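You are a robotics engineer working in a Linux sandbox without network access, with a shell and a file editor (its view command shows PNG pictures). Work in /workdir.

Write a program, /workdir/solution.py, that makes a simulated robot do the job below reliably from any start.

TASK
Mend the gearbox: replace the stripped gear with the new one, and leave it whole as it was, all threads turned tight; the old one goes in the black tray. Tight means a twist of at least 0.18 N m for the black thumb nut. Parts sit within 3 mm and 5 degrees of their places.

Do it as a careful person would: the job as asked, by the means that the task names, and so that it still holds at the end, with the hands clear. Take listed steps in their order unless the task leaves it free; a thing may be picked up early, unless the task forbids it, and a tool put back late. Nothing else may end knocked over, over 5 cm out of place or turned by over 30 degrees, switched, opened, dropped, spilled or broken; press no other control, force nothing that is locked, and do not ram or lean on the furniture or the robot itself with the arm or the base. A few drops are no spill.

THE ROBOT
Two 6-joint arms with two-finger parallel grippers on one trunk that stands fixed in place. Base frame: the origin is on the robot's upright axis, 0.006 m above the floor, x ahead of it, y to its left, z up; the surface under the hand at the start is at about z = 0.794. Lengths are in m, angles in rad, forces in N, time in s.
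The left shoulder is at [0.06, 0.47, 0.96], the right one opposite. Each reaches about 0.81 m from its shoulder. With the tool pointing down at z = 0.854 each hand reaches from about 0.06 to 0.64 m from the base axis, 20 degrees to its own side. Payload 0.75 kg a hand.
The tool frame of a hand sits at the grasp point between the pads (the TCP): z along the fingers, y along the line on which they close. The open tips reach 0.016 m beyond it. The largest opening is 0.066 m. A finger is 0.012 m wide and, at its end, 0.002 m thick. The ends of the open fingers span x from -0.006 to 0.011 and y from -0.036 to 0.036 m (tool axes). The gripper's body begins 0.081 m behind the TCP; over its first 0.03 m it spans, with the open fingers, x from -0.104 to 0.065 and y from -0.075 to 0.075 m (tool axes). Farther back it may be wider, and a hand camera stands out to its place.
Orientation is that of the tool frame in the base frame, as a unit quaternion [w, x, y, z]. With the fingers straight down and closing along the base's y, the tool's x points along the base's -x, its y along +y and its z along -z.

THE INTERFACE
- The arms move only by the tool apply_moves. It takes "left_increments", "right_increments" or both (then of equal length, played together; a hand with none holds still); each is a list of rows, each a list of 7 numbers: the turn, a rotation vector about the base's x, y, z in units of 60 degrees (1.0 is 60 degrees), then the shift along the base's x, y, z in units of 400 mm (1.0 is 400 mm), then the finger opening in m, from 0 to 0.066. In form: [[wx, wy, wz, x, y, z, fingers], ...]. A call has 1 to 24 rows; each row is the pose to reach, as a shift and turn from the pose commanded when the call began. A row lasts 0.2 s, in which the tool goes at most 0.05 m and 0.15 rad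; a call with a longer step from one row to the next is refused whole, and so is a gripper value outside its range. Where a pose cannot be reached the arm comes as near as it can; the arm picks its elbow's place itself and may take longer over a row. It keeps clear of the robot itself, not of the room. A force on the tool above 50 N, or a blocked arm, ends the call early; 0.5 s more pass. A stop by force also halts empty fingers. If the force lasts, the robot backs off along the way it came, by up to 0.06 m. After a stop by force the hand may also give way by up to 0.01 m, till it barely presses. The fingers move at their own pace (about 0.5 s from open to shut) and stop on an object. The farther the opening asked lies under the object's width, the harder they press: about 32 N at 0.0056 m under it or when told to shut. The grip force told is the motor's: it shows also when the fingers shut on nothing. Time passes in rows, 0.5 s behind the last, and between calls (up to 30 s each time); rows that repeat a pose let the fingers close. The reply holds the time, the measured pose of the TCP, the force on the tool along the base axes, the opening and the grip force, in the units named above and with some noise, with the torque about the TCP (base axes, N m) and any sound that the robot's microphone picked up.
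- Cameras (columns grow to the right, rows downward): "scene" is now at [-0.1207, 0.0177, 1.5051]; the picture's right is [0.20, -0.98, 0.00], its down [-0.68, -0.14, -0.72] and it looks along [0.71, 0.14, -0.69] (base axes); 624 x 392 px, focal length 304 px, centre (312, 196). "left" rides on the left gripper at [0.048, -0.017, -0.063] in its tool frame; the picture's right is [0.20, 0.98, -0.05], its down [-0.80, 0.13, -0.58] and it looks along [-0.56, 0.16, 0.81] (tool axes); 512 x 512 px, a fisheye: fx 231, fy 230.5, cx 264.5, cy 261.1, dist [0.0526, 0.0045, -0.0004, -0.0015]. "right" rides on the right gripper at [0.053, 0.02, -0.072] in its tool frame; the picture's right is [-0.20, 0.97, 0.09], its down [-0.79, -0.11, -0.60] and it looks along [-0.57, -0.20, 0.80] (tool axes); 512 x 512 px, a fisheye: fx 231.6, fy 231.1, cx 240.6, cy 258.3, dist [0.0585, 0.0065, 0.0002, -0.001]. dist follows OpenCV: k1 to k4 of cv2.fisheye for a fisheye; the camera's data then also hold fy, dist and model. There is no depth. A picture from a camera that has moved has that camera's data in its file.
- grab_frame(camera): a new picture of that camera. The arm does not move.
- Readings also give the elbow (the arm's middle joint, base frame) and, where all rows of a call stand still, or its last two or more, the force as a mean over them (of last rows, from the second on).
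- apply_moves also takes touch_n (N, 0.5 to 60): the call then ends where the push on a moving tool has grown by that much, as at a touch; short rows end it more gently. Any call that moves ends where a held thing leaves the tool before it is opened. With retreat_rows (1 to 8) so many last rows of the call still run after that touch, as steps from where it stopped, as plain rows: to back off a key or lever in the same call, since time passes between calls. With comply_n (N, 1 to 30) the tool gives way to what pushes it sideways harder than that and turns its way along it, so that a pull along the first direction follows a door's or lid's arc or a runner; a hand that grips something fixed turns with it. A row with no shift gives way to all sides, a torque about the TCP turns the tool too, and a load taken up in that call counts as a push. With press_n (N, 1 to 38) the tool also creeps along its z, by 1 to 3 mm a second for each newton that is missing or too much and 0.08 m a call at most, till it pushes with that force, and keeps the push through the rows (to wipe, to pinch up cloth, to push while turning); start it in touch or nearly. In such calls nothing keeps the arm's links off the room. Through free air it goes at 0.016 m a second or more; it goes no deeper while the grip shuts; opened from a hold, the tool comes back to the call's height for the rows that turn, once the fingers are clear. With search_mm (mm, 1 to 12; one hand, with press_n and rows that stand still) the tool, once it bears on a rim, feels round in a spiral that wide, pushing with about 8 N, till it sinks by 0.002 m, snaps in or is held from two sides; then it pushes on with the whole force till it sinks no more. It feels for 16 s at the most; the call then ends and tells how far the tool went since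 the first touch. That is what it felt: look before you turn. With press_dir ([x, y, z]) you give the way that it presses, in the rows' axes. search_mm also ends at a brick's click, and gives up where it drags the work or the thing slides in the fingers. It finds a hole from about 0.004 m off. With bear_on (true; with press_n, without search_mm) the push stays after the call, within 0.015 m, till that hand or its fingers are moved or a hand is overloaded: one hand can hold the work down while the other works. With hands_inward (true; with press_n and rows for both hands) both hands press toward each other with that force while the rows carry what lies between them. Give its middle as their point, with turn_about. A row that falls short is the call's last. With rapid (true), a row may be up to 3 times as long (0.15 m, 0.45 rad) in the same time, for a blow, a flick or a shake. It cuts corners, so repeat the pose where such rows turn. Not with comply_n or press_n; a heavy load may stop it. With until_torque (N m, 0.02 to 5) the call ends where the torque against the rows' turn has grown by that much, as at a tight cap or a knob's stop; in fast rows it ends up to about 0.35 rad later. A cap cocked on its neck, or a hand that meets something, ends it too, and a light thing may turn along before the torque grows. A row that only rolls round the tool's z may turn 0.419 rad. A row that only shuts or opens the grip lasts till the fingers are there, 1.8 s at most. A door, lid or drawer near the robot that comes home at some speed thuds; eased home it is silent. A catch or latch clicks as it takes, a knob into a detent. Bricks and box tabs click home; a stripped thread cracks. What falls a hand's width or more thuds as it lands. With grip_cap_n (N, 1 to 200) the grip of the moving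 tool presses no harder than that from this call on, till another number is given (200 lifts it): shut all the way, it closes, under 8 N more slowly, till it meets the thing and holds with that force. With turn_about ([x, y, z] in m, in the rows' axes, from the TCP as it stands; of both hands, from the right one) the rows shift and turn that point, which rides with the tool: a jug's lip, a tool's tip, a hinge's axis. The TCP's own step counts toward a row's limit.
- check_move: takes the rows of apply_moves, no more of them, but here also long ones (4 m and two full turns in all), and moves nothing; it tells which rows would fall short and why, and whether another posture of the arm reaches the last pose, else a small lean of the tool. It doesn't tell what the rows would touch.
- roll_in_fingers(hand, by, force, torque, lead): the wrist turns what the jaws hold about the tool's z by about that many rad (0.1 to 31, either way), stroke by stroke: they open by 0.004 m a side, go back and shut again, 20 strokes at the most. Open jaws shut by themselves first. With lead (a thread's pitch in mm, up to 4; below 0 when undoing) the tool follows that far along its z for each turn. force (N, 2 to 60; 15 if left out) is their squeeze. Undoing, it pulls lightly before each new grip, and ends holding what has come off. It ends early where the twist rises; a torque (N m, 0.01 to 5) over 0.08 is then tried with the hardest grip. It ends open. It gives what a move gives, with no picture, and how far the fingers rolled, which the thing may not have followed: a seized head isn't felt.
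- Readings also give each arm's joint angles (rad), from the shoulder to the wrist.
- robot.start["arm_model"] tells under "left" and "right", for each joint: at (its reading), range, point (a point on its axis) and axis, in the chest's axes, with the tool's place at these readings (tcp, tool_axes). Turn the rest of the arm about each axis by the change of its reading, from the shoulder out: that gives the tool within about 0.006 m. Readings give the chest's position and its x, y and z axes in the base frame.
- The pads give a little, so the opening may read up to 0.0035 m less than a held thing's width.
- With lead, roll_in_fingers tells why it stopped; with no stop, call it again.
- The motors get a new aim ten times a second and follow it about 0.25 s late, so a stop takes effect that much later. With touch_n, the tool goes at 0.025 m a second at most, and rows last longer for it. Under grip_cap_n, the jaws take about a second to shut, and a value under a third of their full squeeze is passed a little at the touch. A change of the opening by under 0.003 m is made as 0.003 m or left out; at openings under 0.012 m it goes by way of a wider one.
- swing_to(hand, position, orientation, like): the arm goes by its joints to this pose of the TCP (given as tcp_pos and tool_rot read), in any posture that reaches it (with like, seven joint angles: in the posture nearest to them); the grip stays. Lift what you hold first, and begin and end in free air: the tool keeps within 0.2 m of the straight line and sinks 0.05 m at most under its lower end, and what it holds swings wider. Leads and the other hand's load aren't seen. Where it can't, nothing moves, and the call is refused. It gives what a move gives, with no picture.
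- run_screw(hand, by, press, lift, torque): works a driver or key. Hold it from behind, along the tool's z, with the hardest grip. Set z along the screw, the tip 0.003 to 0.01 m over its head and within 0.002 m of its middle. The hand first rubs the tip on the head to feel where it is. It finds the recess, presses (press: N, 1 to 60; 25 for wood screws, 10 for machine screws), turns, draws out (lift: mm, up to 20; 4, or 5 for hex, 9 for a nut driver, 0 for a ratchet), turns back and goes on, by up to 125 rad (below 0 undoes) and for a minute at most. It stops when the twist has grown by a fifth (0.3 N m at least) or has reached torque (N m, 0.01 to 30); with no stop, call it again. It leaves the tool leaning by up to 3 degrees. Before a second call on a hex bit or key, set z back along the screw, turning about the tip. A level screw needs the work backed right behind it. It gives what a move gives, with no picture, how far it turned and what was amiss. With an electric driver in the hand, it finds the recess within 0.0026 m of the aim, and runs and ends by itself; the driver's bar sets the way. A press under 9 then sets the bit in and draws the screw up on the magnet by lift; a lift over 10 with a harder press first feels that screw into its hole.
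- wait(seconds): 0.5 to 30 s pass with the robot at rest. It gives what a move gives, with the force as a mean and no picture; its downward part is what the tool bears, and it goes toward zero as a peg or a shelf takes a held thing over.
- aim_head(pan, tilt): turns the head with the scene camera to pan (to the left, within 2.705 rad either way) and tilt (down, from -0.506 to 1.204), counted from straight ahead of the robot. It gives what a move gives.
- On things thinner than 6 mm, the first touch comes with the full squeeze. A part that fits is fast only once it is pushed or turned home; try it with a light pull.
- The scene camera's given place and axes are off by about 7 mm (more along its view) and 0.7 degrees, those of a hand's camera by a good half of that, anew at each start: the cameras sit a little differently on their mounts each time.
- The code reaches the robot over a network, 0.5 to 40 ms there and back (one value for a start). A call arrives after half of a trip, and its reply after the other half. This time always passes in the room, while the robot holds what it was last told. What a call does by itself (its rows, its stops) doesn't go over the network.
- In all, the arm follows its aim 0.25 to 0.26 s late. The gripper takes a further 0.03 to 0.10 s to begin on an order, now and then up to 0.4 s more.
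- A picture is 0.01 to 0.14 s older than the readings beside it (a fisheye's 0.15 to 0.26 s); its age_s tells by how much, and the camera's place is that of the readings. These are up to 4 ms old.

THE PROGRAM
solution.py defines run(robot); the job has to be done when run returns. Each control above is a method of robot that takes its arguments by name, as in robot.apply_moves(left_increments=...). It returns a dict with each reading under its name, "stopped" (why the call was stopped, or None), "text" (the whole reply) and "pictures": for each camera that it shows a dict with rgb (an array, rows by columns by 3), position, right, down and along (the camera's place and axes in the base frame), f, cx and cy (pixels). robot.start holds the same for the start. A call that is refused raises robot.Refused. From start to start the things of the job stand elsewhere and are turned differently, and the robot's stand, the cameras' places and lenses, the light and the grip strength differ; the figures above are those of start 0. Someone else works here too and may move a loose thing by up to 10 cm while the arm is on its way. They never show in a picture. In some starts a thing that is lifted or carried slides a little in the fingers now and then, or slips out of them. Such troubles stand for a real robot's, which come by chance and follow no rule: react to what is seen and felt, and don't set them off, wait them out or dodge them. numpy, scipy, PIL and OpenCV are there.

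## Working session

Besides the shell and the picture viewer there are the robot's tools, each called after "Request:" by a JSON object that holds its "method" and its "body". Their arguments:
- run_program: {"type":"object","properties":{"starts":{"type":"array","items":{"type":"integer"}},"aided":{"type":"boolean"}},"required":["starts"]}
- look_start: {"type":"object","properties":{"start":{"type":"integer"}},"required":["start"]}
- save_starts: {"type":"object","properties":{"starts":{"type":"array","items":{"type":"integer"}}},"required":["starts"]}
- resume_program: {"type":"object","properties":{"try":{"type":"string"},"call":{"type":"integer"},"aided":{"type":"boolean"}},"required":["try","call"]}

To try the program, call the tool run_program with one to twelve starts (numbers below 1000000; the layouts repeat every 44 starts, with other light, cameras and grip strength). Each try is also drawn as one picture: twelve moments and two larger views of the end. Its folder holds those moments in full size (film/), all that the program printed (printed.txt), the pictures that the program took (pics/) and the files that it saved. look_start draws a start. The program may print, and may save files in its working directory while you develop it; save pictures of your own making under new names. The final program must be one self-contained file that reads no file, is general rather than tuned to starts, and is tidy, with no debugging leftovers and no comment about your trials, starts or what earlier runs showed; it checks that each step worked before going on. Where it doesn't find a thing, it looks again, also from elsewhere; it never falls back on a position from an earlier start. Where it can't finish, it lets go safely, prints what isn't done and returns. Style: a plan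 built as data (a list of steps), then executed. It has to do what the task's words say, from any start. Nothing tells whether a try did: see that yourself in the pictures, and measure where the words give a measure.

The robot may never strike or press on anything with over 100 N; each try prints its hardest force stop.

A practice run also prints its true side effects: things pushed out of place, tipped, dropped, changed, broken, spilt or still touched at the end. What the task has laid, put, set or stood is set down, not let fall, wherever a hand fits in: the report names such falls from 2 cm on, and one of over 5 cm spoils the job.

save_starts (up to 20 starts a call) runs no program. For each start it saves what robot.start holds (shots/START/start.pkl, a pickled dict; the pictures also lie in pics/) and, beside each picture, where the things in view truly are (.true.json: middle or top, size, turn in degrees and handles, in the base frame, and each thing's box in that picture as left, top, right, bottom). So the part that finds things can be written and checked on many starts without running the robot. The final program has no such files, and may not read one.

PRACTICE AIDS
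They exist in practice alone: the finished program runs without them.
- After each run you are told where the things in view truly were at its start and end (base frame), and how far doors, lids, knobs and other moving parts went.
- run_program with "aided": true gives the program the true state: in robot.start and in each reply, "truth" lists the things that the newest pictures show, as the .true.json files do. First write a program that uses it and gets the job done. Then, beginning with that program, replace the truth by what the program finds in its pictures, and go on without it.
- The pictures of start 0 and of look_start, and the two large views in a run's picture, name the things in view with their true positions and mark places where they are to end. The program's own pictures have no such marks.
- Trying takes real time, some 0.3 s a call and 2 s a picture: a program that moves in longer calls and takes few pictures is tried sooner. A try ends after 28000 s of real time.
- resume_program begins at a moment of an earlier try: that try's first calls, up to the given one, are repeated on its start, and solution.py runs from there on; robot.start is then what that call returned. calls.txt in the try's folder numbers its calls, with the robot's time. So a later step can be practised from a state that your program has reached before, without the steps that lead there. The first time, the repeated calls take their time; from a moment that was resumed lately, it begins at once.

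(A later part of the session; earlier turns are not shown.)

```bash
cd /workdir && cat src/a_geom.py src/b_view.py src/c_fit.py src/d_models.py
```

```text
from collections import namedtuple
from contextlib import suppress

import cv2
import numpy as np
from scipy import ndimage
from scipy.linalg import block_diag
from scipy.spatial import ConvexHull
from scipy.spatial.transform import Rotation

MM = 0.001
UP = np.array([0.0, 0.0, 1.0])
EDGE_NOISE = 0.7  # pixels


class Failure(Exception):
    """A step cannot be done."""


class Mishap(Exception):
    """Something went wrong that another attempt may put right."""


# ---------------------------------------------------------------- geometry

def rot(vector):
    return cv2.Rodrigues(np.asarray(vector, float))[0]


def rotvec(matrix):
    return Rotation.from_matrix(matrix).as_rotvec()


def frame(rotation=None, origin=(0, 0, 0)):
    pose = np.eye(4)
    if rotation is not None:
        pose[:3, :3] = rotation
    pose[:3, 3] = origin
    return pose


def level(origin, yaw=0.0):
    """An upright frame."""
    return frame(rot(UP * yaw), origin)


def inv(pose):
    return frame(pose[:3, :3].T, -pose[:3, :3].T @ pose[:3, 3])


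def apply(pose, points):
    return np.asarray(points, float) @ pose[:3, :3].T + pose[:3, 3]


def shifted(pose, shift):
    return frame(pose[:3, :3], pose[:3, 3] + shift)


def nudge(six):
    """The motion given by a shift and a rotation vector."""
    return frame(rot(six[3:6]), six[:3])


def gap(goal, pose):
    """Shift and turn, in outer axes, that take pose to goal."""
    return np.r_[goal[:3, 3] - pose[:3, 3], rotvec(goal[:3, :3] @ pose[:3, :3].T)]


def moved(pose, six):
    return frame(rot(six[3:]) @ pose[:3, :3], pose[:3, 3] + six[:3])


def sized(pose, size):
    """A pose within a model, for that model at the given size."""
    return frame(pose[:3, :3], pose[:3, 3] * size)


def bearing(vectors):
    return np.arctan2(vectors[..., 1], vectors[..., 0])


def yaw_of(pose):
    return bearing(pose[:3, 0])


def tilt_of(pose):
    return np.arccos(np.clip(abs(pose[2, 2]), 0, 1))


def wrap(angle):
    return (angle + np.pi) % (2 * np.pi) - np.pi


def norm(vectors):
    return np.linalg.norm(vectors, axis=-1)


def unit(vectors):
    return vectors / np.maximum(norm(vectors), 1e-12)[..., None]


# ---------------------------------------------------------------- pictures

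class View:
    """A picture with its lens model and the camera's pose as the robot reads it."""

    def __init__(self, picture):
        self.rgb = cv2.GaussianBlur(picture["rgb"].astype(np.float32), (0, 0), 0.6)
        axes = np.column_stack([picture["right"], picture["down"], picture["along"]])
        self.pose = frame(Rotation.from_matrix(axes).as_matrix(), picture["position"])
        self.focal = np.array([picture["f"], picture.get("fy", picture["f"])])
        self.centre = np.array([picture["cx"], picture["cy"]]) - 0.5
        self.fisheye = picture.get("model") == "fisheye"
        self.dist = np.r_[np.asarray(picture["dist"])[::-1], 1.0] if self.fisheye else None

    def project(self, points):
        """Pixels of points given in the camera's axes."""
        if not self.fisheye:
            return points[..., :2] / np.maximum(points[..., 2:], 1e-6) * self.focal + self.centre
        side = np.maximum(np.hypot(points[..., 0], points[..., 1]), 1e-12)
        angle = np.minimum(np.arctan2(side, points[..., 2]), 1.6)
        bent = angle * np.polyval(self.dist, angle ** 2)
        return points[..., :2] * (bent / side)[..., None] * self.focal + self.centre

    def rays(self, pixels):
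        """Unit rays, in the camera's axes, through pixels."""
        flat = (np.asarray(pixels, float) - self.centre) / self.focal
        bent = np.maximum(norm(flat), 1e-12)
        angle = np.arctan(bent)
        for _ in range(8 if self.fisheye else 0):
            angle = bent / np.polyval(self.dist, np.minimum(angle, 1.4) ** 2)
        return np.concatenate([flat * (np.sin(angle) / bent)[..., None], np.cos(angle)[..., None]], -1)

    def shows(self, pixels, margin=6):
        size = np.array(self.rgb.shape[1::-1])
        inside = np.all((pixels > margin) & (pixels < size - 1 - margin), -1)
        return inside & (norm(pixels - self.centre) < 245 - margin) if self.fisheye else inside

    def sample(self, pixels, image=None):
        """Colours at a two-dimensional array of pixels."""
        image = self.rgb if image is None else image
        return cv2.remap(image, pixels.astype(np.float32), None, cv2.INTER_LINEAR,
                         borderMode=cv2.BORDER_REPLICATE)


FAINT = ("dark", "toothed", "ivory")  # paints whose edges can be told from others only nearby


def strength(paint, rgb):
    """How strongly colours show a paint: above 0 on it, and about 1 less beside it."""
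    r, g, b = np.moveaxis(np.log(rgb + 12.0), -1, 0)
    if paint == "red":
        return 1.6 * (r - g) - 0.65
    if paint == "orange":
        return 0.9 * (r - g) + 0.6 * (r - b) - 0.7
    if paint == "green":
        return 2.5 * (g - np.maximum(r, b)) - 0.25
    if paint == "blue":
        return 2.5 * (b - np.maximum(r, g)) - 0.35
    if paint == "grey":
        return 0.75 - 3 * np.hypot(r - g, b - g)
    light = 2 * np.minimum(b, r) - r if paint == "white" else (r + g + b) / 3
    if paint == "charcoal":
        light = light + 1.5 * np.ptp([r, g, b], axis=0)
    light = light - np.percentile(light, 70)
    return light * {"white": 1, "ivory": 1, "toothed": 1.7}.get(paint, -1)


class Solid:
    """A convex piece of a model. With a paint its outline is matched; without, it only hides."""

    def __init__(self, corners, paint=None, hides=True):
        corners = np.asarray(corners, float) * MM
        hull = ConvexHull(corners)
        self.paint, self.hides, self.middle = paint, hides, corners.mean(0)
        self.radius = norm(corners - self.middle).max()
        self.planes = np.unique(hull.equations.round(8) + 0.0, axis=0)
        pairs = [(i, j, np.delete(hull.simplices[i], k))
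                 for i, row in enumerate(hull.neighbors) for k, j in enumerate(row)
                 if i < j and hull.equations[i, :3] @ hull.equations[j, :3] < 0.9999]
        self.faces = hull.equations[[(i, j) for i, j, _ in pairs]]
        self.ends = corners[[ends for _, _, ends in pairs]]

    def outline(self, eye):
        """Points and directions along the outline as seen from eye."""
        facing = self.faces @ np.r_[eye, 1.0] > 0
        ends = self.ends[facing[:, 0] != facing[:, 1]]
        spans = ends[:, 1] - ends[:, 0]
        counts = np.maximum(np.round(norm(spans) / (0.017 * norm(eye - self.middle))), 1).astype(int)
        edge = np.repeat(np.arange(len(ends)), counts)
        part = (np.arange(len(edge)) - (np.cumsum(counts) - counts)[edge] + 0.5) / counts[edge]
        return ends[edge, 0] + part[:, None] * spans[edge], unit(spans)[edge]

    def blocks(self, eye, points, beyond=1.0):
        """Which sight lines from eye to the points, stretched by the factor beyond, meet this solid."""
        rays = points - eye
        near = norm(np.cross(unit(rays), self.middle - eye)) < self.radius
        slope = rays[near] @ self.planes[:, :3].T
        cut = -(self.planes @ np.r_[eye, 1.0]) / np.where(abs(slope) < 1e-12, 1e-12, slope)
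        enter = np.where(slope < 0, cut, 0).max(1, initial=0)
        leave = np.where(slope >= 0, cut, beyond).min(1, initial=beyond)
        near[near] = leave - enter > 1e-3
        return near


def box(x0, x1, y0, y1, z0, z1, paint=None):
    return Solid([(x, y, z) for x in (x0, x1) for y in (y0, y1) for z in (z0, z1)], paint)


def disc(x, y, radius, z0, z1, paint=None, hides=True):
    count = int(np.clip(3 * radius, 12, 44))
    radius *= 2 / (1 + np.cos(np.pi / count))
    return Solid([(x + radius * np.cos(a), y + radius * np.sin(a), z)
                  for a in np.arange(count) * 2 * np.pi / count for z in (z0, z1)], paint, hides)


def scaled(pose, size):
    return pose @ np.diag([size, size, size, 1.0])


def hidden(things, points, paint=None):
    """Which points (camera axes) lie behind the things, or with a paint: in line with that paint."""
    mask = np.zeros(len(points), bool)
    for solids, pose in things:
        back = np.linalg.inv(pose)
        local = apply(back, points)
        for solid in solids:
            if solid.hides and paint in (None, solid.paint):
                mask |= solid.blocks(back[:3, 3], local, 1.0 if paint is None else 3.0)
    return mask


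def match_outline(view, things, index, reach):
    """Pairs the visible outline points of one thing with the picture's edges within reach pixels.

    Returns the model points, the edge pixels, the outward normals, the edges' clearness and their weights.
    """
    solids, pose = things[index]
    eye = np.linalg.inv(pose)[:3, 3]
    found = [(np.zeros((0, 3)), np.zeros((0, 2)), np.zeros((0, 2)), np.zeros(0), np.zeros(0))]
    for paint, body in sorted({(s.paint, s.hides) for s in solids if s.paint}):
        if paint in FAINT and reach > 8:
            continue
        lines = [(*s.outline(eye), s.middle) for s in solids if (s.paint, s.hides) == (paint, body)]
        points = np.vstack([line[0] for line in lines])
        seen = apply(pose, points)
        along = np.vstack([line[1] for line in lines]) @ pose[:3, :3].T
        outward = np.vstack([line[0] - line[2] for line in lines]) @ pose[:3, :3].T
        across = unit(np.cross(along, seen))
        across *= (np.sign((across * outward).sum(1)) * norm(seen) / view.focal[0])[:, None]
        keep = view.shows(view.project(seen)) & ~hidden(things, 0.995 * seen + 0.3 * across)
        if body:
            others = things[:index] + things[index + 1:]
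            keep &= ~hidden(things, seen + 2.5 * across, paint)
            keep &= ~hidden(others, 0.97 * seen + 2.5 * across) & ~hidden(others, 0.97 * seen - 2.5 * across)
        if not keep.any():
            continue
        points, seen, along, across = points[keep], seen[keep], along[keep], across[keep]
        pixels = view.project(seen)
        tangent = unit(view.project(seen + 1e-4 * along) - pixels)
        normal = tangent[:, ::-1] * [1, -1]
        normal *= np.sign((normal * (view.project(seen + across) - pixels)).sum(1))[:, None]
        offset, clear = find_edges(view, pixels, normal, tangent, paint, reach)
        weight = np.full(len(points), 4 if paint == "hole" else 1)
        found.append((points, pixels + offset[:, None] * normal, normal, clear, weight))
    return [np.concatenate(column) for column in zip(*found)]


def find_edges(view, pixels, normal, tangent, paint, reach):
    """Where the paint ends along each normal, in pixels, and how clear that edge is."""
    steps = np.arange(-reach - 4.0, reach + 4.01, 0.5)
    line = pixels[:, None] + steps[None, :, None] * normal[:, None]
    along, merge = (3, np.min) if paint == "toothed" else (1, np.mean)
    colours = merge([view.sample(line + side * tangent[:, None]) for side in range(-along, along + 1)], 0)
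    value = np.log(colours + 12.0) if paint == "ivory" else strength(paint, colours)
    drop = np.roll(value, 3, 1) - np.roll(value, -3, 1)
    if paint == "ivory":  # it may be lighter or darker than what is behind it
        drop = norm(drop) * (np.roll(strength("grey", colours), 8, 1) > -0.7)
    change = np.roll(colours, 1, 1) - np.roll(colours, -1, 1)
    score = np.minimum(drop, 0.5 + 0.3 * drop) * (1 - 0.5 * (steps / (reach + 0.5)) ** 2)
    best = np.where(abs(steps) <= reach, score, -9).argmax(1)
    rows = np.arange(len(pixels))
    slope = (change * unit(colours[rows, best - 4] - colours[rows, best + 4])[:, None]).sum(2)
    offset = steps[best]
    for _ in range(3):
        mass = np.maximum(slope[:, 1:-1], 0) ** 2 * np.exp(-0.5 * ((steps[1:-1] - offset[:, None]) / 1.2) ** 2)
        offset = (mass @ steps[1:-1] + 1e-9 * offset) / (mass.sum(1) + 1e-9)
    return offset, np.clip((drop[rows, best] - 0.08) / 0.25, 0, 1)


class Fit:
    """Finds the numbers x for which the models of scene(x) lie on the edges in their pictures.

    scene(x) gives (view, things, count) for each picture: things are (solids, pose in the camera's
    axes), and the first count of them are matched. spread is how far x is expected to be from zero.
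    """

    def __init__(self, scene, spread, reaches=(10, 6, 3, 2), start=None):
        spread = np.asarray(spread, float)
        self.scene, self.x = scene, np.zeros(len(spread)) if start is None else np.array(start, float)
        for reach in reaches:
            self.matches = [[match_outline(view, things, i, reach) for i in range(count)]
                            for view, things, count in scene(self.x)]
            clear, weight = np.hstack([match[3:] for row in self.matches for match in row])
            misses = self.misses(self.x)
            slopes = np.column_stack([(self.misses(self.x + 1e-3 * step) - misses) / 1e-3
                                      for step in np.diag(spread)])
            step = np.zeros(len(spread))
            for soft in (reach, 0.5 * reach, 0.3 * reach, 0.25 * reach, 0.25 * reach):
                trust = clear * weight / (1 + ((misses + slopes @ step) / soft) ** 2) / EDGE_NOISE ** 2
                normal = slopes.T @ (slopes * trust[:, None]) + np.eye(len(spread))
                step = -np.linalg.solve(normal, slopes.T @ (trust * misses) + self.x / spread)
            self.x = self.x + step * spread
        self.covariance = np.linalg.inv(normal) * np.outer(spread, spread)
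        good = (abs(self.misses(self.x)) < 1.2) & (clear > 0.2)
        self.count, self.share = len(good), weight[good].sum() / max(weight.sum(), 20)

    def misses(self, x):
        return np.concatenate([((view.project(apply(pose, points)) - edges) * normals).sum(1)
                               for (view, things, _), row in zip(self.scene(x), self.matches)
                               for (_, pose), (points, edges, normals, *_) in zip(things, row)])



def top_view(view, camera, centre, half, cell):
    """Points of a level grid round centre, the colours that the picture has there, and which it shows."""
    steps = np.arange(-round(half / cell), round(half / cell) + 1) * cell
    points = centre + np.stack(np.meshgrid(steps, steps, 0.0, indexing="ij"), -1)[:, :, 0]
    pixels = view.project(apply(inv(camera), points))
    return points, view.sample(pixels), view.shows(pixels)


def outside(points, half):
    """How far points lie outside an oblong, or outside a circle if its halves are equal."""
    if half[0] == half[1]:
        return norm(points[..., :2]) - half[0]
    over = abs(points[..., :2]) - half
    return norm(np.maximum(over, 0)) + np.minimum(over.max(-1), 0)


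def rim(half):
    """Points round an oblong, or round a circle if its halves are equal."""
    points = np.array([(x, y, 0) for x in np.linspace(-1, 1, 7) for y in (-1, 0, 1) if y or abs(x) == 1])
    return unit(points) * half[0] if half[0] == half[1] else points * np.r_[half, 0]


def likely_poses(view, camera, patches, centre, radius, size=1.0, screens=(), least=0.3):
    """Upright poses round centre, best first, at which a thing's patches of paint stand out.

    A patch is (paint, middle, halves), in mm. The screens are things that block the view.
    """
    span = max(np.hypot(*middle[:2]) + np.hypot(*halves) for _, middle, halves in patches) * size
    cell = np.clip(span / 20, 1, 4)
    steps = np.arange(-round(1.4 * span / cell), round(1.4 * span / cell) + 1) * cell / size
    window = np.stack(np.meshgrid(steps, steps, 0.0, indexing="ij"), -1)[:, :, 0]
    yaws = np.arange(1 if all(halves[0] == halves[1] for *_, halves in patches) else 48) * np.pi / 24
    scores, layers = 0, []
    for paint, middle, halves in patches:
        points, rgb, seen = top_view(view, camera, centre + UP * middle[2] * MM * size, radius + span * MM, cell * MM)
        seen[seen] = ~hidden(screens, apply(inv(camera), points[seen]))
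        if not seen.any():
            return []
        value = np.full(seen.shape, np.nan, np.float32)
        value[seen] = np.clip(strength(paint, rgb[seen]), {"white": -0.5, "ivory": -0.5, "hole": -2}.get(paint, 0), 1.2)
        wall = 10 * (paint == "charcoal")  # a tray's wall shows beside it
        distances = [outside(window @ rot(UP * yaw) - middle, halves) for yaw in yaws]
        masks = [(d < 0, (d > wall) & (d < wall + min(12, 1.2 * min(halves)))) for d in distances]
        contrast = [cv2.filter2D(np.nan_to_num(value), -1, inner / inner.sum() - ring / ring.sum())
                    for inner, ring in masks]
        if paint == "hole":
            ring = (masks[0][1] & (distances[0] > 1)).astype(np.uint8)
            contrast = [4 * (np.nan_to_num(value, nan=-2) - cv2.dilate(np.nan_to_num(value, nan=2), ring))]
        scores = scores + np.sqrt(np.maximum(contrast, 0)) * (norm((points - centre)[..., :2]) < radius)
        layers.append((np.pad(value, len(steps) // 2, constant_values=np.nan), masks))
    ranked = []
    for _ in range(10):
        turn, row, column = np.unravel_index(scores.argmax(), scores.shape)
        merit = scores.max()
        for value, masks in layers:
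            inner, ring = (value[row:row + len(steps), column:column + len(steps)][mask] for mask in masks[turn])
            if min(np.isfinite(inner).mean(), np.isfinite(ring).mean()) > 0.4:
                merit += np.sqrt(max(np.nanpercentile(inner, 30) - np.nanpercentile(ring, 75), 0))
        ranked.append((merit, level((*points[row, column, :2], centre[2]), yaws[turn])))
        scores[:, norm(points - points[row, column]) < 0.7 * span * MM] = 0
    note("merits", np.array([100 * merit for merit, _ in ranked[:4]]))
    return [pose for merit, pose in sorted(ranked, key=lambda pair: -pair[0]) if merit > least]


# ---------------------------------------------------------------- models (mm)

def finger(side, paint):
    """One finger, in tool axes, with its pad at y = 0."""
    blade = [(8.7, 0, 16), (-1, 0, 16), (8.7, 2.15, 16), (-1, 2, 16),
             (17.9, 21.6, -29.2), (21, 1.5, -29.2), (-17.2, 4.4, -29.2), (-15, 20, -29.2)]
    knuckle = [(x, y, z) for x, z in ((-17, -29), (18, -29), (27, -37), (30, -44), (26, -66), (-30, -66))
               for y in (4.5, 25)]
    flip = np.array([1, side, 1])
    return [Solid(blade * flip, paint), Solid(knuckle * flip)]


FINGERS = {side: finger(side, "black") for side in (1, -1)}


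def fingers(mount, opening):
    """Both fingers as things in the axes of the hand's camera."""
    return [(FINGERS[side], inv(mount) @ frame(None, (0, side * opening / 2, 0))) for side in (1, -1)]


def mark(radius, z, paint):
    """A round face or bore, which hides nothing."""
    return disc(0, 0, radius, z - 0.01, z, paint, False)


def gear(pinion, paint):
    """A wheel under a pinion."""
    return [disc(0, 0, 20.4, 0, 6, paint), disc(0, 0, pinion + 0.4, 6, 18, paint), mark(19.6, 6, "toothed"),
            mark(pinion - 0.4, 18, "toothed"), mark(2.05, 18, "hole"), mark(2.05, 0, "hole")]


def tray(height, paint):
    return [box(-48.2, 48.2, -48.2, 48.2, 0, height, paint)]


STUDS = [(-64, -19), (60, 19)]
SHAFTS = [(-38, 6), (-10, 6), (18, 6)]
BODY = [box(-89.5, 89.5, -41.5, 41.5, 9.29, 9.3, "grey"), box(-76.2, 76.2, -29.1, 29.1, 10.8, 13, "dark"),
        disc(66, -24, 4, 13, 47, "dark"), disc(-68, 23, 4, 13, 47, "dark"),
        box(-73, -55, -5, 17, 13, 45), box(41, 71, -17.3, -1.2, 13, 35),
        box(41, 71, -17.3, -15.3, 35, 39), box(41, 71, -3.2, -1.2, 35, 39),
        disc(-38, 6, 20.3, 14, 20, "blue"), disc(-38, 6, 8.3, 20, 32, "blue"),
        *[disc(x, y, 7, 13, 47, "dark") for x, y in STUDS], *[disc(x, y, 2.6, 47, 59) for x, y in STUDS],
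        *[disc(x, y, 3.3, 13, 47.5) for x, y in SHAFTS[1:]]]
COVER = [box(-76, -34, -29, 29, 2.2, 5, "red"), box(13.6, 76, -29, 29, 2.2, 5, "red"),
         box(-34, 13.6, -29, -15.8, 2.2, 5, "red"), box(-34, 13.6, 15.8, 29, 2.2, 5, "red")]
NUT = [disc(0, 0, 12.5, 4.7, 14, "black"), disc(0, 0, 7, 0, 4.7, "black"), mark(3.1, 14, "black"), mark(3.1, 0, "black")]
ROD = [box(-46.3, 40, -5, 5, 0, 10.7, "orange"), box(40, 46.3, -5, 5, 0, 10.7, "black")]
BLACK_TRAY, WHITE_TRAY = tray(23, "charcoal"), tray(10, "white")
```

```bash
cd /workdir && cat src/e_arm.py src/g_bench.py
```

```text
# ---------------------------------------------------------------- arms

JOINTS = [0, 1, 3, 4, 5, 6]
STIFFNESS = np.array([80.0, 80.0, 80.0, 10.0, 10.0, 10.0])  # N m per rad
JUMP = np.array([2.0, 7.0, 7.0, 7.0, 7.0, 7.0]) * 1e-3  # how far a joint slips once it breaks loose, rad
SAG = np.array([0.0, -18.0, 0.0, 0.0, -16.0, 0.0]) * 1e-3  # lag that bears the arm's weight, rad
PRESSING = 2.8  # N m at the shoulder: more than friction gives, so the hand bears on something
SQUEEZE = 60  # a limit above the grip's full force, under which the jaws shut slowly
ELBOW_LEAST = 0.35
ROLL_MOST = 2.98
LEAN_FIRST = np.array([1, 1, 1, 0.02, 0.02, 0.02])
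REST = np.array([0.3, -0.65, 1.75, 0.0, 1.8, 0.0])  # folded up beside the shoulder
WIDE = 0.066
DOWN = np.diag([-1.0, 1.0, -1.0])


def pointing_down(position, yaw):
    """A tool pose with the fingers down and the camera looking along yaw."""
    return frame(rot(UP * yaw) @ DOWN, position)


Shot = namedtuple("Shot", "view angles opening")


class Arm:
    """One arm: its kinematics, its friction and what is known about its true pose."""

    def __init__(self, robot, side, unknowns):
        self.robot, self.side = robot, side
        self.offset, self.bend, self.play = unknowns.reshape(3, 6)  # kept up to date by World
        model, chest = robot.start["arm_model"][side], np.array(robot.start["chest position"])
        self.axes = unit(np.array(model["axis"])[JOINTS])
        self.pivots = np.array(model["point"])[JOINTS] + chest
        self.zero = np.array(model["at"])[JOINTS]
        self.tool = frame(Rotation.from_matrix(np.array(model["tool_axes"]).T).as_matrix(), model["tcp"] + chest)
        self.shoulder = self.pivots[1]
        self.link_length = norm(self.pivots[2] - self.shoulder)  # of the upper arm and of the forearm
        self.hand_length = norm(self.tool[:3, 3] - self.pivots[4])
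        self.undoing = -np.sign(self.axes[5] @ self.tool[:3, 2])  # the way the last joint undoes a nut
        self.band = np.array([2.5, 22.0, 9.0, 4.0, 4.0, 4.0]) * 1e-3  # lag that friction causes, rad
        self.jaws, self.resting, self.flicked = WIDE, False, np.zeros(6, bool)
        self.take(robot.start)
        self.sag = SAG
        self.aim = self.solve(pointing_down(self.pose[:3, 3], 0), self.angles) - self.sag
        self.first = Shot(View(robot.start["pictures"][side]), self.angles, self.opening)
        self.bracket = self.told = inv(self.pose) @ self.first.view.pose

    def forward(self, angles):
        """The tool's pose and the Jacobian at these joint angles."""
        pose, axes, pivots = np.eye(4), [], []
        for axis, pivot, angle in zip(self.axes, self.pivots, angles - self.zero):
            axes.append(pose[:3, :3] @ axis)
            pivots.append(apply(pose, pivot))
            turn = rot(axis * angle)
            pose = pose @ frame(turn, pivot - turn @ pivot)
        pose = pose @ self.tool
        return pose, np.hstack([np.cross(axes, pose[:3, 3] - pivots), axes]).T

    def solve(self, goal, angles):
        """Joint angles near the given ones that reach goal, or come near it with the elbow still bent."""
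        for _ in range(30):
            pose, jacobian = self.forward(angles + self.offset)
            miss = gap(goal, moved(pose, self.play))
            if norm(miss) < 1e-5:
                break
            step = np.linalg.solve(jacobian.T @ jacobian + 1e-5 * np.eye(6), jacobian.T @ miss)
            if angles[2] + step[2] < ELBOW_LEAST:
                step[2] = ELBOW_LEAST - angles[2]
                rest = np.arange(6) != 2
                step[rest] = np.linalg.lstsq(jacobian[:, rest] * LEAN_FIRST[:, None],
                                             (miss - jacobian[:, 2] * step[2]) * LEAN_FIRST, rcond=None)[0]
            angles = angles + step * min(1.0, 0.4 / max(abs(step).max(), 1e-9))
            if norm(step) < 1e-5:
                break
        return angles

    def take(self, reply):
        """Takes in the readings of a reply."""
        self.reply = reply
        position = np.array(reply[self.side + "_tcp_pos"])
        angles = np.array(reply[self.side + "_joint angles"])[JOINTS]
        pose, jacobian = self.forward(angles)
        self.angles = angles + np.linalg.pinv(jacobian[:3]) @ (position - pose[:3, 3])
        self.jacobian = jacobian
        self.opening = reply[self.side + "_opening"]
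        wrench = np.r_[reply[self.side + "_contact_force"], reply[self.side + "_moment"]]
        self.twist, self.strain = wrench[5], wrench @ jacobian[:, 1] * np.sign(jacobian[2, 1])

    def pose_at(self, angles):
        """The best knowledge of the tool's true pose at these readings."""
        return moved(self.forward(angles + self.offset)[0], self.play)

    @property
    def pose(self):
        return self.pose_at(self.angles)

    @property
    def mount(self):
        """The camera's true pose in the tool's axes."""
        return nudge(self.bend) @ self.bracket

    @property
    def lag(self):
        return self.aim - self.angles

    def follow(self, path, retreat=True, **options):
        """Commands a list of joint angles, in as many rows and calls as that takes. Blocked, it backs off."""
        rows = [self.aim]
        for angles in path:
            change = angles - rows[-1]
            six = self.forward(rows[-1] + change / 2)[1] @ change
            count = int(max(norm(six[:3]) / 0.044, norm(six[3:]) / (0.135 if change[:5].any() else 0.4))) + 1
            rows += list(np.linspace(rows[-1], angles, count + 1)[1:])
        self.aim, self.flicked = rows[-1], np.zeros(6, bool)
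        poses = [self.forward(row + self.sag)[0] for row in rows]
        for first in range(0, len(rows) - 1, 24):
            steps = [gap(pose, poses[first]) for pose in poses[first + 1:first + 25]]
            steps = [np.r_[step[3:] / np.radians(60), step[:3] / 0.4, self.jaws].tolist() for step in steps]
            self.take(self.robot.apply_moves(**{self.side + "_increments": steps}, **options))
            why = self.reply["stopped"] or "out of reach" in self.reply["text"] and "a place is out of reach"
            if why:
                self.aim = self.angles - self.sag
                if retreat and "left the tool" not in why:
                    self.follow(rows[norm(rows - self.angles).argmin()::-1][:4], retreat=False)
                raise Mishap(why)

    def relax(self, lag=None):
        """In free air, a lag beyond friction, or beyond the given one, counts as sag."""
        excess = self.lag - (np.clip(self.lag, -self.band, self.band) if lag is None else lag)
        self.aim, self.sag = self.aim - excess, self.sag + excess

    def go(self, *goals, pace=0.03):
        """Moves through free air along straight lines, leading each joint by its friction."""
        angles, lag, path = self.angles, self.lag, []
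        for goal in goals:
            end = self.solve(goal, angles)
            roll = np.clip(wrap(end[5]), -ROLL_MOST, ROLL_MOST)
            origin = self.pose_at(angles)
            six = gap(self.pose_at(np.r_[end[:5], angles[5]]), origin)
            count = int(max(norm(six[:3]) / pace, norm(six[3:]) / 0.12)) + 1
            straight = angles
            for k, turned in enumerate(np.linspace(angles[5], roll, count + 1)[1:], 1):
                straight = self.solve(moved(origin, six * k / count), straight)
                ahead = np.r_[straight[:5], turned]
                lag = np.clip(lag + 4 * (ahead - angles) * self.band / JUMP, -self.band, self.band)
                angles = ahead
                path.append(angles + lag)
        self.follow(path)
        note("go", self.lag * 1000, round(self.angles[5], 2), self.strain)
        if self.strain < PRESSING:
            self.relax()

    def swing(self, *postures):
        """Moves through free air joint by joint."""
        self.play[:] = 0
        self.follow(postures)
        self.relax()

    def rest(self):
        """Folds the arm and swings it out of the way."""
        if not self.resting:
            self.swing(np.r_[self.angles[0], REST[1:5], self.angles[5]], REST)
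            self.resting = True

    def unfold(self, goal):
        """Swings the resting arm towards goal and unfolds it to there."""
        if self.resting:
            way = goal[:3, 3] - self.shoulder
            waist = self.axes[0, 2] * np.arctan2(way[1], way[0])
            end = self.solve(goal, np.array([waist, 0.7, 1.0, 0.0, 1.4, 0.0]))
            end[5] = np.clip(wrap(end[5]), -ROLL_MOST, ROLL_MOST)
            self.swing(np.r_[waist, REST[1:5], end[5]], end)
            self.resting = False

    def roll(self, angle):
        """Turns the last joint alone to this angle."""
        self.follow([np.r_[self.aim[:5], angle]])

    def push(self, force):
        """Bears down with about this many newtons beyond friction; below zero it pulls up."""
        aim = self.aim.copy()
        aim[1] = self.angles[1] + np.sign(force) * self.band[1] - force * self.jacobian[2, 1] / STIFFNESS[1]
        self.follow([aim] * 2)

    def land(self, lowest, firmness=1.0):
        """Sinks till something bears the hand (True) or the tool is down at the height lowest (False)."""
        force = 1.2
        while self.pose[2, 3] > lowest:
            height = self.pose[2, 3]
            self.push(force)
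            note("land", (self.pose[2, 3] - height) * 1000, self.lag * 1000, self.strain)
            still = height - self.pose[2, 3] < 0.8 * MM
            if self.strain > PRESSING * (firmness + 0.4 * (not still)) or force > 6:
                return True
            force = force + 0.9 if still else 1.2
        return False

    def wiggle(self, width, twist=0.0):
        """Circles the wrist, wider and then narrower again, so that a held part finds its way."""
        phases = np.arange(1, 24)
        sizes = np.sin(np.pi * phases / 23) ** 0.6
        self.follow([self.aim + size * np.array([0, 0, 0, width * np.cos(1.1 * phase), width * np.sin(1.1 * phase),
                                                 twist * np.sin(1.9 * phase)]) for phase, size in zip(phases, sizes)])

    def upright(self, position):
        """The pose at position with the fingers straight down and the wrist turned as it is."""
        return pointing_down(position, yaw_of(self.pose) + np.pi)

    def trim(self, goal, tolerance, point=(0, 0, 0), length=0.0, height=None):
        """Brings a point of the tool over its goal with the wrist alone, which has the least friction.

        The tolerance also holds this length away from the point. With a height, it gives up once the hand
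        is that far above or below the goal; without, it allows for the arc on which the hand will land.
        """
        for tolerance in tolerance * np.linspace(0.95, 1.7, 12):
            lever = self.pose[:3, :3] @ point
            slopes = self.jacobian[:3] + np.cross(self.jacobian[3:].T, lever).T
            miss = apply(goal, point) - apply(self.pose, point)
            if height is None:
                miss -= slopes[:, 1] * miss[2] / slopes[2, 1]
            elif abs(miss[2]) > height:
                break
            miss[2], slopes[2] = length * gap(goal, self.pose)[5], max(length, MM) * self.jacobian[5]
            note("trim", miss * 1000, self.lag * 1000)
            if norm(miss) < tolerance:
                return True
            need = np.r_[0, 0, 0, np.linalg.solve(slopes[:, 3:], miss)]
            active = abs(need) * norm(slopes.T) > 0.55 * tolerance
            self.relax(np.where(active & self.flicked, 0.6 * need, self.lag))
            end = self.angles + np.where(active, need, self.lag)
            if not self.flicked.any():
                end[1] = self.angles[1]  # a strained shoulder would creep while the wrist shakes
            away = end - active * 0.025
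            self.follow([away, away, end, end])
            self.relax(self.lag * [0.5, 1, 0.5, 1, 1, 1])
            self.flicked = active
        return False

    def reach(self, goal, tolerance=0.6 * MM, height=1.2 * MM, **trim):
        """Moves to goal and corrects what friction leaves; False if something is in the way."""
        sags, places = [], []
        for lax in np.linspace(1, 2, 8):
            sags.append(self.sag)
            self.go(goal, pace=0.012)
            miss = gap(goal, self.pose)
            note("reach", miss * 1000, self.lag * 1000)
            if abs(miss[2]) < height * lax and norm(miss[:2]) < 2.5 * MM * lax:
                if self.trim(goal, tolerance * lax, height=height * lax + MM, **trim):
                    break
                continue
            places.append(miss[:3])
            stuck = len(places) > 2 and np.ptp(norm(np.array(places[-3:]))) < 0.1 * norm(miss[:3]) > 0.3 * MM
            if stuck or self.strain > 1.5 * PRESSING and miss[2] < -height:
                self.ease(sags[-3 if stuck else -1])
                note("blocked")
                return False
        return True

    def ease(self, sag):
        """Stops pressing: what was counted as sag since it had this value was an obstacle."""
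        self.relax(self.lag + self.sag - sag)
        self.follow([self.angles] * 2)

    def grip(self, opening, force=SQUEEZE, pressing=False):
        """Works the jaws; unless it is to keep pressing, with the arm unstrained, so that the hand stays put."""
        if opening and not self.jaws:
            self.follow([self.angles] * 2)
        self.jaws = opening
        self.follow([self.aim if pressing else self.angles] * 4, grip_cap_n=force)
        for _ in range(3):
            if abs(self.opening - opening) > 2 * MM and self.reply[self.side + "_grip_force"] < 5:
                self.take(self.robot.wait(seconds=0.5))

    def snap(self):
        """A picture of the hand's camera with the readings that go with it, taken at rest."""
        self.take(self.robot.wait(seconds=0.5))
        return Shot(View(self.robot.grab_frame(camera=self.side)["pictures"][self.side]), self.angles, self.opening)

    def calibrate(self, shots):
        """Finds where the camera truly sits from the fingers' outlines."""
        fit = Fit(lambda x: [(shot.view, fingers(moved(self.told, x), shot.opening), 2) for shot in shots],
                  [4 * MM] * 3 + [0.002] * 3, (45, 30, 16, 8, 4, 2, 2))
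        note("calibrate", self.side, fit.x * 1000, fit.share)
        if fit.share < 0.5:
            raise Failure(f"the {self.side} camera does not show the fingers")
        self.bracket = moved(self.told, fit.x)


class Bench:
    """A map of the bench from an overview: where its bare top is, and where something may stand."""

    CELL, HALF = 4 * MM, 0.6
    BULKY, TALL = 0.06, 0.27  # the half width from which a thing may be tall, and how tall

    def __init__(self, view, world):
        camera = view.pose
        self.eye = camera[:3, 3]
        self.points, rgb, seen = top_view(view, camera, world.box[:3, 3], self.HALF, self.CELL)
        things = [(BODY, world.box)] + [(part.solids, world.pose(part)) for part in world.parts + world.trays
                                        if part.local is not None]
        things = [(solids, scaled(inv(camera) @ pose, world.size)) for solids, pose in things]
        known = hidden(things, apply(inv(camera), self.points.reshape(-1, 3))).reshape(seen.shape)
        known = ndimage.binary_dilation(known, iterations=3)
        r, g, b = np.moveaxis(np.log(cv2.medianBlur(rgb, 3) + 12.0), -1, 0)
        tone = np.dstack([1.5 * (r - g), g - b, 0.3 * g])
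        tone -= np.median(tone[ndimage.binary_dilation(known, iterations=6) & ~known], 0)
        even = norm(ndimage.morphological_gradient(cv2.GaussianBlur(tone, (0, 0), 0.8), (3, 3, 1))) < 0.05
        glare = seen & ~known & even & (tone[..., 2] > 0.02)
        bare = ndimage.binary_opening(seen & ~known & (norm(tone) < 0.18), iterations=2)
        bare |= ndimage.binary_propagation(bare & glare, mask=ndimage.binary_opening(glare, iterations=2))
        mat = tone[..., 0] < min(0.55 * np.percentile(tone[seen, 0], 8), -0.4)
        mat = seen & ~known & ndimage.binary_closing(mat, iterations=2)
        bare |= known & (ndimage.distance_transform_edt(~bare) < ndimage.distance_transform_edt(~mat))
        bare = ndimage.binary_opening(ndimage.binary_closing(bare, iterations=2), iterations=3)
        regions = ndimage.label(bare)[0]
        bare = regions == np.bincount(regions[known & bare], minlength=2)[1:].argmax() + 1
        clutter = ndimage.binary_opening(~(bare | mat | known), iterations=3)
        bare = ndimage.binary_fill_holes(bare) & ~clutter
        bare &= np.roll(bare, 4, 0)  # the front face looks like the top
        self.from_clutter, self.from_edge = self.depth(~clutter), self.depth(bare)
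        self.from_bulk = self.depth(self.from_clutter > -self.BULKY) - self.BULKY

    def shift(self, by):
        self.eye, self.points = self.eye + by, self.points + by

    def depth(self, mask):
        return (ndimage.distance_transform_edt(mask) - ndimage.distance_transform_edt(~mask)) * self.CELL

    def lookup(self, grid, points):
        cells = np.clip(np.rint((points - self.points[0, 0]) / self.CELL).astype(int), 0, len(grid) - 1)
        return grid[cells[..., 0], cells[..., 1]]

    def inside(self, points):
        """How far points lie within the bare top."""
        return self.lookup(self.from_edge, points)

    def room(self, points, high=False):
        """How far points are from unknown things: those leave the top hidden both below and behind."""
        rays, grid = points - self.eye, self.from_bulk if high else self.from_clutter
        behind = self.eye + rays * (self.points[0, 0, 2] - self.eye[2]) / rays[..., 2:]
        above = points[..., 2] - self.points[0, 0, 2] - self.TALL
        return np.max([self.lookup(grid, points), self.lookup(grid, behind), above], 0)
```

```bash
cd /workdir && cat src/f_world.py
```

```text
# ---------------------------------------------------------------- what is where

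PLAY = np.repeat([0.4 * MM, 0.004], 3)  # how far a free hand strays from its calibrated pose
STRAIN = np.repeat([1.5 * MM, 0.02], 3)  # the same for a hand that touches the gearbox
SLIDE = np.array([3 * MM, 3 * MM, 0, 0.04])  # how far a touch may move the gearbox
SWING = 0.1  # how far a nut may take it round
ADRIFT = np.array([0.05, 0.05, 0, 1.5])  # how far it may be off when it is sought
CLOSE, NEAR, FAR = (3, 2, 2), (7, 4, 2, 2), (22, 14, 9, 5, 3, 2)  # pixels within which edges are sought, round by round
TUMBLED = np.array([4 * MM, 4 * MM, 5 * MM, 0.15, 0.15, 0.15])  # how far a guess at a fallen part may be off
WORK_MIDDLE, WORK_RADIUS = (0.45, 0.0), 0.45  # the stretch of bench that the arms reach
FAIR, GOOD, SURE = 0.42, 0.6, 0.7  # the share of an outline that shows a thing: where expected, nearby, anywhere
BULK = [(0, (89, 41), 13), (0, (76, 31), 66), (89, (13, 15), 46)]  # the gearbox as blocks: x, halves, top
BASE_PATCH = ("grey", (0, 0, 10), (89, 41))
CLOSED_PATCHES = [BASE_PATCH, ("red", (0, 0, 52), (76, 29)), *[("black", (*stud, 64), (12, 12)) for stud in STUDS]]
OPEN_PATCHES = [BASE_PATCH, ("blue", (*SHAFTS[0], 22), (20, 20))]


class Part:
    """A loose thing. Its holder is None on the table, the world in the gearbox, or an arm."""

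    def __init__(self, name, solids, patches, height, seat=(0, 0, 0), free=0, grip=(0, 0, 0), width=0, slack=None):
        self.name, self.solids, self.patches = name, solids, patches
        self.half, self.height = np.array(patches[0][2]) * MM, height * MM
        self.round = self.half[0] == self.half[1]
        self.seat = level(np.array(seat) * MM)
        self.free = free * MM  # the lift that frees it from its seat
        self.grip, self.neck = np.array(grip) * MM, width * MM  # where the fingertips go, and how far apart
        self.slack = slack  # how loosely it sits in its seat
        self.holder, self.local = None, None
        self.booked = None  # the place on the table that is kept for it
        self.upset = 0.0  # how far it has toppled: about its y if it is round, else about its x
        self.waist = solids[0].middle * UP
        self.corners = np.vstack([solid.ends[:, 0] for solid in solids] + [solid.ends[:, 1] for solid in solids])

    @property
    def width(self):
        """Its width between the fingers; once toppled, it is taken by its waist."""
        return 2 * self.half[1] if self.upset else self.neck

    def lay(self, pose):
        """Notes that it lies loose at this pose."""
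        axis = pose[:3, 2 if self.round else 0]
        tilt = np.arccos(axis[2]) if self.round else -np.arcsin(axis[2])
        turn = rot(UP * bearing(axis)) @ rot((0, tilt * (abs(tilt) > 0.08), 0))
        if self.height < self.half[1] / 4 and tilt_of(pose) > 0.08:
            turn = pose[:3, :3]
        self.holder, self.local = None, frame(turn, apply(pose, self.waist) - turn @ self.waist)
        self.upset = tilt * (self.round and tilt > 0.3)

    def lowest(self, pose, size):
        return apply(pose, self.corners * size)[:, 2].min()

    def attitudes(self, pose):
        """Ways in which the part may lie, with its waist where that of pose is."""
        if self.round:
            turns = [rot(UP * yaw) @ rot((0, tilt, 0)) for tilt in np.linspace(0, np.pi, 5)
                     for yaw in np.arange(10 if np.sin(tilt) > 0.1 else 1) * np.pi / 5]
        else:
            turns = [rot(UP * (yaw_of(pose) + flip)) @ rot((roll, pitch, 0))
                     for roll in (0, -0.4, 0.4) for pitch in (0, -0.3, 0.3) for flip in (0, np.pi)]
        return [frame(turn, apply(pose, self.waist) - turn @ self.waist) for turn in turns]


def gear_part(name, paint, pinion, seat):
    patches = [(paint, (0, 0, 6), (20, 20)), ("hole", (0, 0, 18), (2.3, 2.3))]
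    return Part(name, gear(pinion, paint), patches, 18, seat, 46 - seat[2], (0, 0, 9), 2 * pinion)


class World:
    """The gearbox's pose and size and the arms' errors, estimated together, and where the parts are."""

    def __init__(self, robot):
        self.state = np.r_[0.4, 0.0, 0.8, 0.0, 1.0, np.zeros(36)]
        self.covariance = np.diag(np.r_[0.02, 0.02, 0.015, 0.1, 0.05, np.zeros(36)] ** 2)
        self.slots = {}
        for side, first in (("left", 5), ("right", 23)):
            arm = Arm(robot, side, self.state[first:first + 18])
            self.slots[arm] = np.arange(first, first + 18)
            offsets = np.linalg.inv(np.eye(6) / 0.06 ** 2 + arm.jacobian[:3].T @ arm.jacobian[:3] / 0.006 ** 2)
            self.covariance[first:first + 12, first:first + 12] = block_diag(
                offsets, np.diag(np.repeat([0.6 * MM, 0.008], 3) ** 2))
        self.arms = list(self.slots)
        self.nuts = [Part(f"{name} nut", NUT, [("black", (0, 0, 11), (12.5, 12.5))], 14, (*stud, 52), 7, (0, 0, 5.5), 25)
                     for name, stud in zip(("first", "second"), STUDS)]
        self.cover = Part("cover", COVER, [("red", (0, 0, 5), (76, 29))], 5, (0, 0, 47), 12, (0, 0, -2.5), 58,
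                          [0.7 * MM, 0.7 * MM, 0.1 * MM, 0.002, 0.002, 0.01])
        self.rod = Part("rod", ROD, [("orange", (-3, 0, 9), (46, 5)), ("black", (43, 0, 9), (3, 5))], 11,
                        (55.5, -9.3, 35), 11, (27, 0, 3), 10, [3 * MM, 0.5 * MM, 0.2 * MM, 0.01, 0.01, 0.02])
        self.green = gear_part("green gear", "green", 9.95, (*SHAFTS[2], 28))
        self.old = gear_part("stripped gear", "ivory", 7.9, (*SHAFTS[1], 21))
        self.new = gear_part("new gear", "ivory", 7.9, (*SHAFTS[1], 21))
        self.bin = Part("black tray", BLACK_TRAY, [("charcoal", (0, 0, 18), (48.5, 48.4))], 23)
        self.spares = Part("white tray", WHITE_TRAY, [("white", (0, 0, 7), (48.5, 48.4))], 10)
        self.case = Part("gearbox", BODY, CLOSED_PATCHES, 52, grip=(0, 0, 43), width=58)
        for part in (self.case, *self.nuts, self.cover, self.rod, self.green, self.old):
            part.holder, part.local = self, part.seat
        self.trays = [self.bin, self.spares]
        self.parts = [*self.nuts, self.cover, self.rod, self.green, self.old, self.new]

    @property
    def box(self):
        return level(self.state[:3], self.state[3])

    @property
    def table(self):
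        return self.state[2]

    @property
    def size(self):
        return self.state[4]

    def nearest(self, position):
        return min(self.arms, key=lambda arm: norm(arm.shoulder - position))

    def scale(self, part):
        return 1.0 if part in self.trays else self.size

    def seat(self, part):
        return self.box @ sized(part.seat, self.size)

    def pose(self, part):
        if part.holder is self:
            return self.box @ sized(part.local, self.size)
        return part.holder.pose @ part.local if part.holder else part.local

    def assign(self, part, holder, pose=None):
        """Notes what holds a part, and its pose if that is new."""
        pose = self.pose(part) if pose is None else pose
        if holder is self:
            pose = sized(inv(self.box) @ pose, 1 / self.size)
        elif holder:
            pose = inv(holder.pose) @ pose
        part.holder, part.local = holder, pose

    def room(self, points, ignore=()):
        """How far points are from the gearbox and from the things on the table."""
        blocks = [(part.local, part.half * self.scale(part) / self.size, part.height) for part in self.parts + self.trays
                  if part.holder is None and part.local is not None and part not in ignore]
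        blocks += [(part.booked, part.half, 0) for part in self.parts if part.booked is not None and part not in ignore]
        if self not in ignore:
            blocks += [(self.box @ level((x * MM * self.size, 0, 0)), np.array(half) * MM, top * MM)
                       for x, half, top in BULK]
        room = np.full(points.shape[:-1], 1.0)
        for pose, half, top in blocks:
            local = apply(inv(pose), points)
            room = np.minimum(room, np.maximum(outside(local, half * self.size), local[..., 2] - top * self.size))
        return room

    def nooks(self, points):
        """How far points are from the single pieces of the gearbox."""
        room = np.full(points.shape[:-1], 1.0)
        for part in [part for part in (self.case, *self.parts) if part.holder is self]:
            local = apply(inv(self.pose(part)), points) / self.size
            for solid in part.solids:
                room = np.minimum(room, (local @ solid.planes[:, :3].T + solid.planes[:, 3]).max(-1))
        return room

    def suggest(self, view, part):
        """Poses, best first, at which an overview seems to show a part."""
        pieces = [(part.solids, np.eye(4))]
        if part is self.case:
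            pieces += [(p.solids, p.local) for p in (self.cover, self.rod) if p.holder is self]
        guesses = likely_poses(view, view.pose, self.patches(part), np.r_[WORK_MIDDLE, self.table], WORK_RADIUS,
                               self.scale(part))
        guesses = [guess for guess in guesses if self.vacant(part, guess)]
        ranked = []
        for rank, guess in enumerate(guesses[:6]):
            for flip in (0, np.pi)[:len(pieces)]:
                def pose(x, origin=guess @ level((0, 0, 0), flip)):
                    return origin @ level((x[0], x[1], 0), x[2])

                def scene(x):
                    whole = scaled(inv(view.pose) @ pose(x), self.scale(part) + x[3])
                    return [(view, [(solids, whole @ local) for solids, local in pieces], len(pieces))]

                fit = Fit(scene, [0.01, 0.01, 0.15, 0.04], (9, 7, 5, 3, 2) if part is self.case else (5, 3, 2))
                remote = max(norm((guess - self.box)[:2, 3]) - 0.25, 0)
                ranked.append((fit.share - 0.15 * np.sqrt(rank) - remote, pose(fit.x)))
                note("suggest", part.name, rank, fit.count, fit.share, pose(fit.x)[:2, 3] * 1000, ranked[-1][0])
        return [pose for _, pose in sorted(ranked, key=lambda pair: -pair[0])]

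    def patches(self, part):
        return OPEN_PATCHES if part is self.case and self.cover.holder is not self else part.patches

    def vacant(self, part, pose):
        """Whether no other thing that could be taken for this part is known to be at pose."""
        if part is self.case:
            return True
        if part in self.trays:
            return self.room(pose[:3, 3], (part, *self.parts)) > 0.03
        return all(norm((self.pose(other) - pose)[:3, 3]) > 1.4 * part.half[1] for other in self.parts
                   if other is not part and other.patches == part.patches and other.local is not None)

    def loosen(self, spread=SLIDE, pivot=None):
        """Allows for the gearbox having moved, and for its having swung round a pivot."""
        self.covariance[:4, :4] += np.diag(spread ** 2)
        if pivot is not None:
            swing = SWING * np.r_[np.cross(UP, self.state[:3] - pivot), 1]
            self.covariance[:4, :4] += np.outer(swing, swing)

    def fit_box(self, arm, shot, reaches, guess=None):
        """Fits the gearbox and the arm's errors to a hand picture, without taking the result over."""
        known, before = np.r_[:5, self.slots[arm]], self.state.copy()
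        whiten = np.linalg.inv(np.linalg.cholesky(self.covariance[np.ix_(known, known)]))
        gain = self.covariance[:, known] @ whiten.T
        matched = [p for p in self.parts if p.holder is self and p not in self.nuts]
        loose = [p for p in matched if p.slack]
        matched = loose if self.cover in matched else matched
        others = [p for p in self.parts if p.holder in (self, arm) and p not in matched]

        def scene(x):
            self.state[:] = before + gain @ x[:len(known)]
            eye = inv(arm.pose_at(shot.angles) @ arm.mount)
            moves = dict(zip(loose, map(nudge, x[len(known):].reshape(-1, 6))))
            things = [(BODY, scaled(eye @ self.box, self.size))]
            things += [(p.solids, scaled(eye @ self.pose(p) @ moves.get(p, np.eye(4)), self.size))
                       for p in matched + others]
            things += fingers(arm.mount, shot.opening)
            self.state[:] = before
            return [(shot.view, things, 1 + len(matched))]

        spread = np.concatenate([np.ones(len(known)), *[p.slack for p in loose]])
        start = np.zeros(len(spread))
        if guess is not None:
            start[:len(known)] = whiten[:, :4] @ gap(guess, self.box)[[0, 1, 2, 5]]
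        fit = Fit(scene, spread, reaches, start)
        fit.gain, fit.surprise = gain, norm(fit.x[:len(known)])
        note("box", arm.side, reaches[0], fit.count, round(fit.share, 2), round(fit.surprise, 1), (gain @ fit.x[:len(known)])[:5] * 1000, fit=fit)
        return fit

    def track(self, arm, shot, play=PLAY, search=False):
        """Updates all that a hand picture of the gearbox tells; False if it does not show it there."""
        slots = self.slots[arm]
        arm.play[:] = self.covariance[slots[12:]] = self.covariance[:, slots[12:]] = 0
        self.covariance[slots, slots] += np.r_[np.full(6, 2e-4), np.zeros(6), play] ** 2
        before = self.covariance.copy()
        self.loosen(ADRIFT * search)
        fits = [self.fit_box(arm, shot, NEAR)]
        if search:
            guesses = self.guesses(arm, shot, self.case, self.box[:3, 3])[:1]
            guesses += [guess @ level((0, 0, 0), np.pi) for guess in guesses]
            fits += [self.fit_box(arm, shot, FAR, guess) for guess in guesses]
        elif fits[0].count > 60:
            sway = self.covariance[:4, 3] / np.sqrt(self.covariance[3, 3])
            for times in (0, 1, -1, 2, -2, 3, -3) if sway[3] > SWING else (0,):
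                if fits[-1].share < 0.75:
                    guess = self.state[:4] + times * sway
                    fits.append(self.fit_box(arm, shot, FAR, level(guess[:3], guess[3])))
        fit = max(fits, key=lambda fit: fit.share - 0.005 * fit.surprise)
        if fit.share < (GOOD if search or fit.surprise > 4 else FAIR) or fit.surprise > 12 or search and fit.count < 100:
            self.covariance = before
            return False
        count = fit.gain.shape[1]
        self.state += fit.gain @ fit.x[:count]
        self.covariance -= fit.gain @ (np.eye(count) - fit.covariance[:count, :count]) @ fit.gain.T
        return True

    def screens(self, arm, shot, part):
        """The things that may hide a part in a hand picture."""
        eye = inv(arm.pose_at(shot.angles) @ arm.mount)
        holders = [arm] if part is self.case else [arm, self]
        return [(p.solids, scaled(eye @ self.pose(p), self.size)) for p in (self.case, *self.parts)
                if p.holder in holders and p is not part] + fingers(arm.mount, shot.opening)

    def guesses(self, arm, shot, part, centre, radius=0.13):
        """Poses round centre, best first, at which a hand picture seems to show a part."""
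        camera, screens = arm.pose_at(shot.angles) @ arm.mount, self.screens(arm, shot, part)

        def visible(pose):
            points = apply(inv(camera) @ pose, rim(part.half) + UP * part.height / 2)
            return np.mean(shot.view.shows(shot.view.project(points)) & ~hidden(screens, points)) > 0.6

        poses = likely_poses(shot.view, camera, self.patches(part), centre, radius, self.scale(part), screens,
                             1.2 if part in self.trays else 0.3)
        return [pose for pose in poses if self.vacant(part, pose) and visible(pose)]

    def locate(self, arm, shots, part, guesses, spread, reaches=NEAR, enough=0.88):
        """How well hand pictures show a part near the best of the guesses, and its pose there."""
        sights = [(shot.view, inv(arm.pose_at(shot.angles) @ arm.mount), self.screens(arm, shot, part)) for shot in shots]
        spread, best, found = np.r_[spread, np.full(3 * len(shots) - 3, 0.5 * MM)], 0.0, None
        for guess in guesses:
            pivot = guess @ level(part.grip) if part.holder else level(apply(guess, part.waist))

            def pose(x, guess=guess, pivot=pivot):
                return pivot @ nudge(x) @ inv(pivot) @ guess

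            def scene(x):
                strays = np.r_[0, 0, 0, x[6:]].reshape(-1, 3)
                return [(view, [(part.solids, scaled(eye @ shifted(pose(x), stray), self.scale(part))), *screens], 1)
                        for (view, eye, screens), stray in zip(sights, strays)]

            fit = Fit(scene, spread, reaches)
            note("part", part.name, fit.count, round(fit.share, 2), fit.x * 1000, fit=fit)
            share = fit.share + 0.1 * (part in (self.green, self.old, self.new))  # teeth blur their edges
            if share > best:
                best, found = share, pose(fit.x)
            if best > enough:
                break
        return best, found

    def rummage(self, arm, shot, part, centre):
        """Poses round centre, best first, at which a hand picture shows a part lying anyhow, also on the gearbox."""
        eye, finds = (arm.pose_at(shot.angles) @ arm.mount)[:3, 3], []
        for height in (0.002, 0.025, 0.05):
            guesses = self.guesses(arm, shot, part, np.r_[centre[:2], self.table + height], 0.16)
            for guess in [g for g in guesses if height < 0.01 or self.over_box(g[:3, 3])][:4]:
                ray, poses = apply(guess, part.waist) - eye, part.attitudes(guess)
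                drops = [part.lowest(pose, self.size) - guess[2, 3] for pose in poses]
                poses = [shifted(pose, -ray * drop / ray[2]) for pose, drop in zip(poses, drops)]
                finds.append(self.locate(arm, [shot], part, poses, TUMBLED, (8, 5, 2), enough=1))
        return [pose for share, pose in sorted(finds, key=lambda find: -find[0]) if share > SURE and self.vacant(part, pose)]

    def over_box(self, points):
        """Whether any of these points is over the gearbox or close beside it."""
        return np.min(self.room(points * [1, 1, 0] + UP * self.table, self.parts + self.trays)) < 0.01

    def ripple(self, arm, shot, y, z):
        """How clearly a hand picture shows teeth along the line (y, z) at the rod's inner end."""
        x = np.arange(-44, -12, 0.4)
        points = np.column_stack([x, 0 * x + y, 0 * x + z]) * MM * self.size
        eye = inv(arm.pose_at(shot.angles) @ arm.mount)
        light = np.log(shot.view.sample(shot.view.project(apply(eye @ self.rod.local, points))[None])[0] + 12.0)
        waves = np.exp(2j * np.pi * x / np.linspace(2.9, 3.4, 6)[:, None]) * np.hanning(len(x))
        return norm(waves @ (light - light.mean(0))).max() / len(x)
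```

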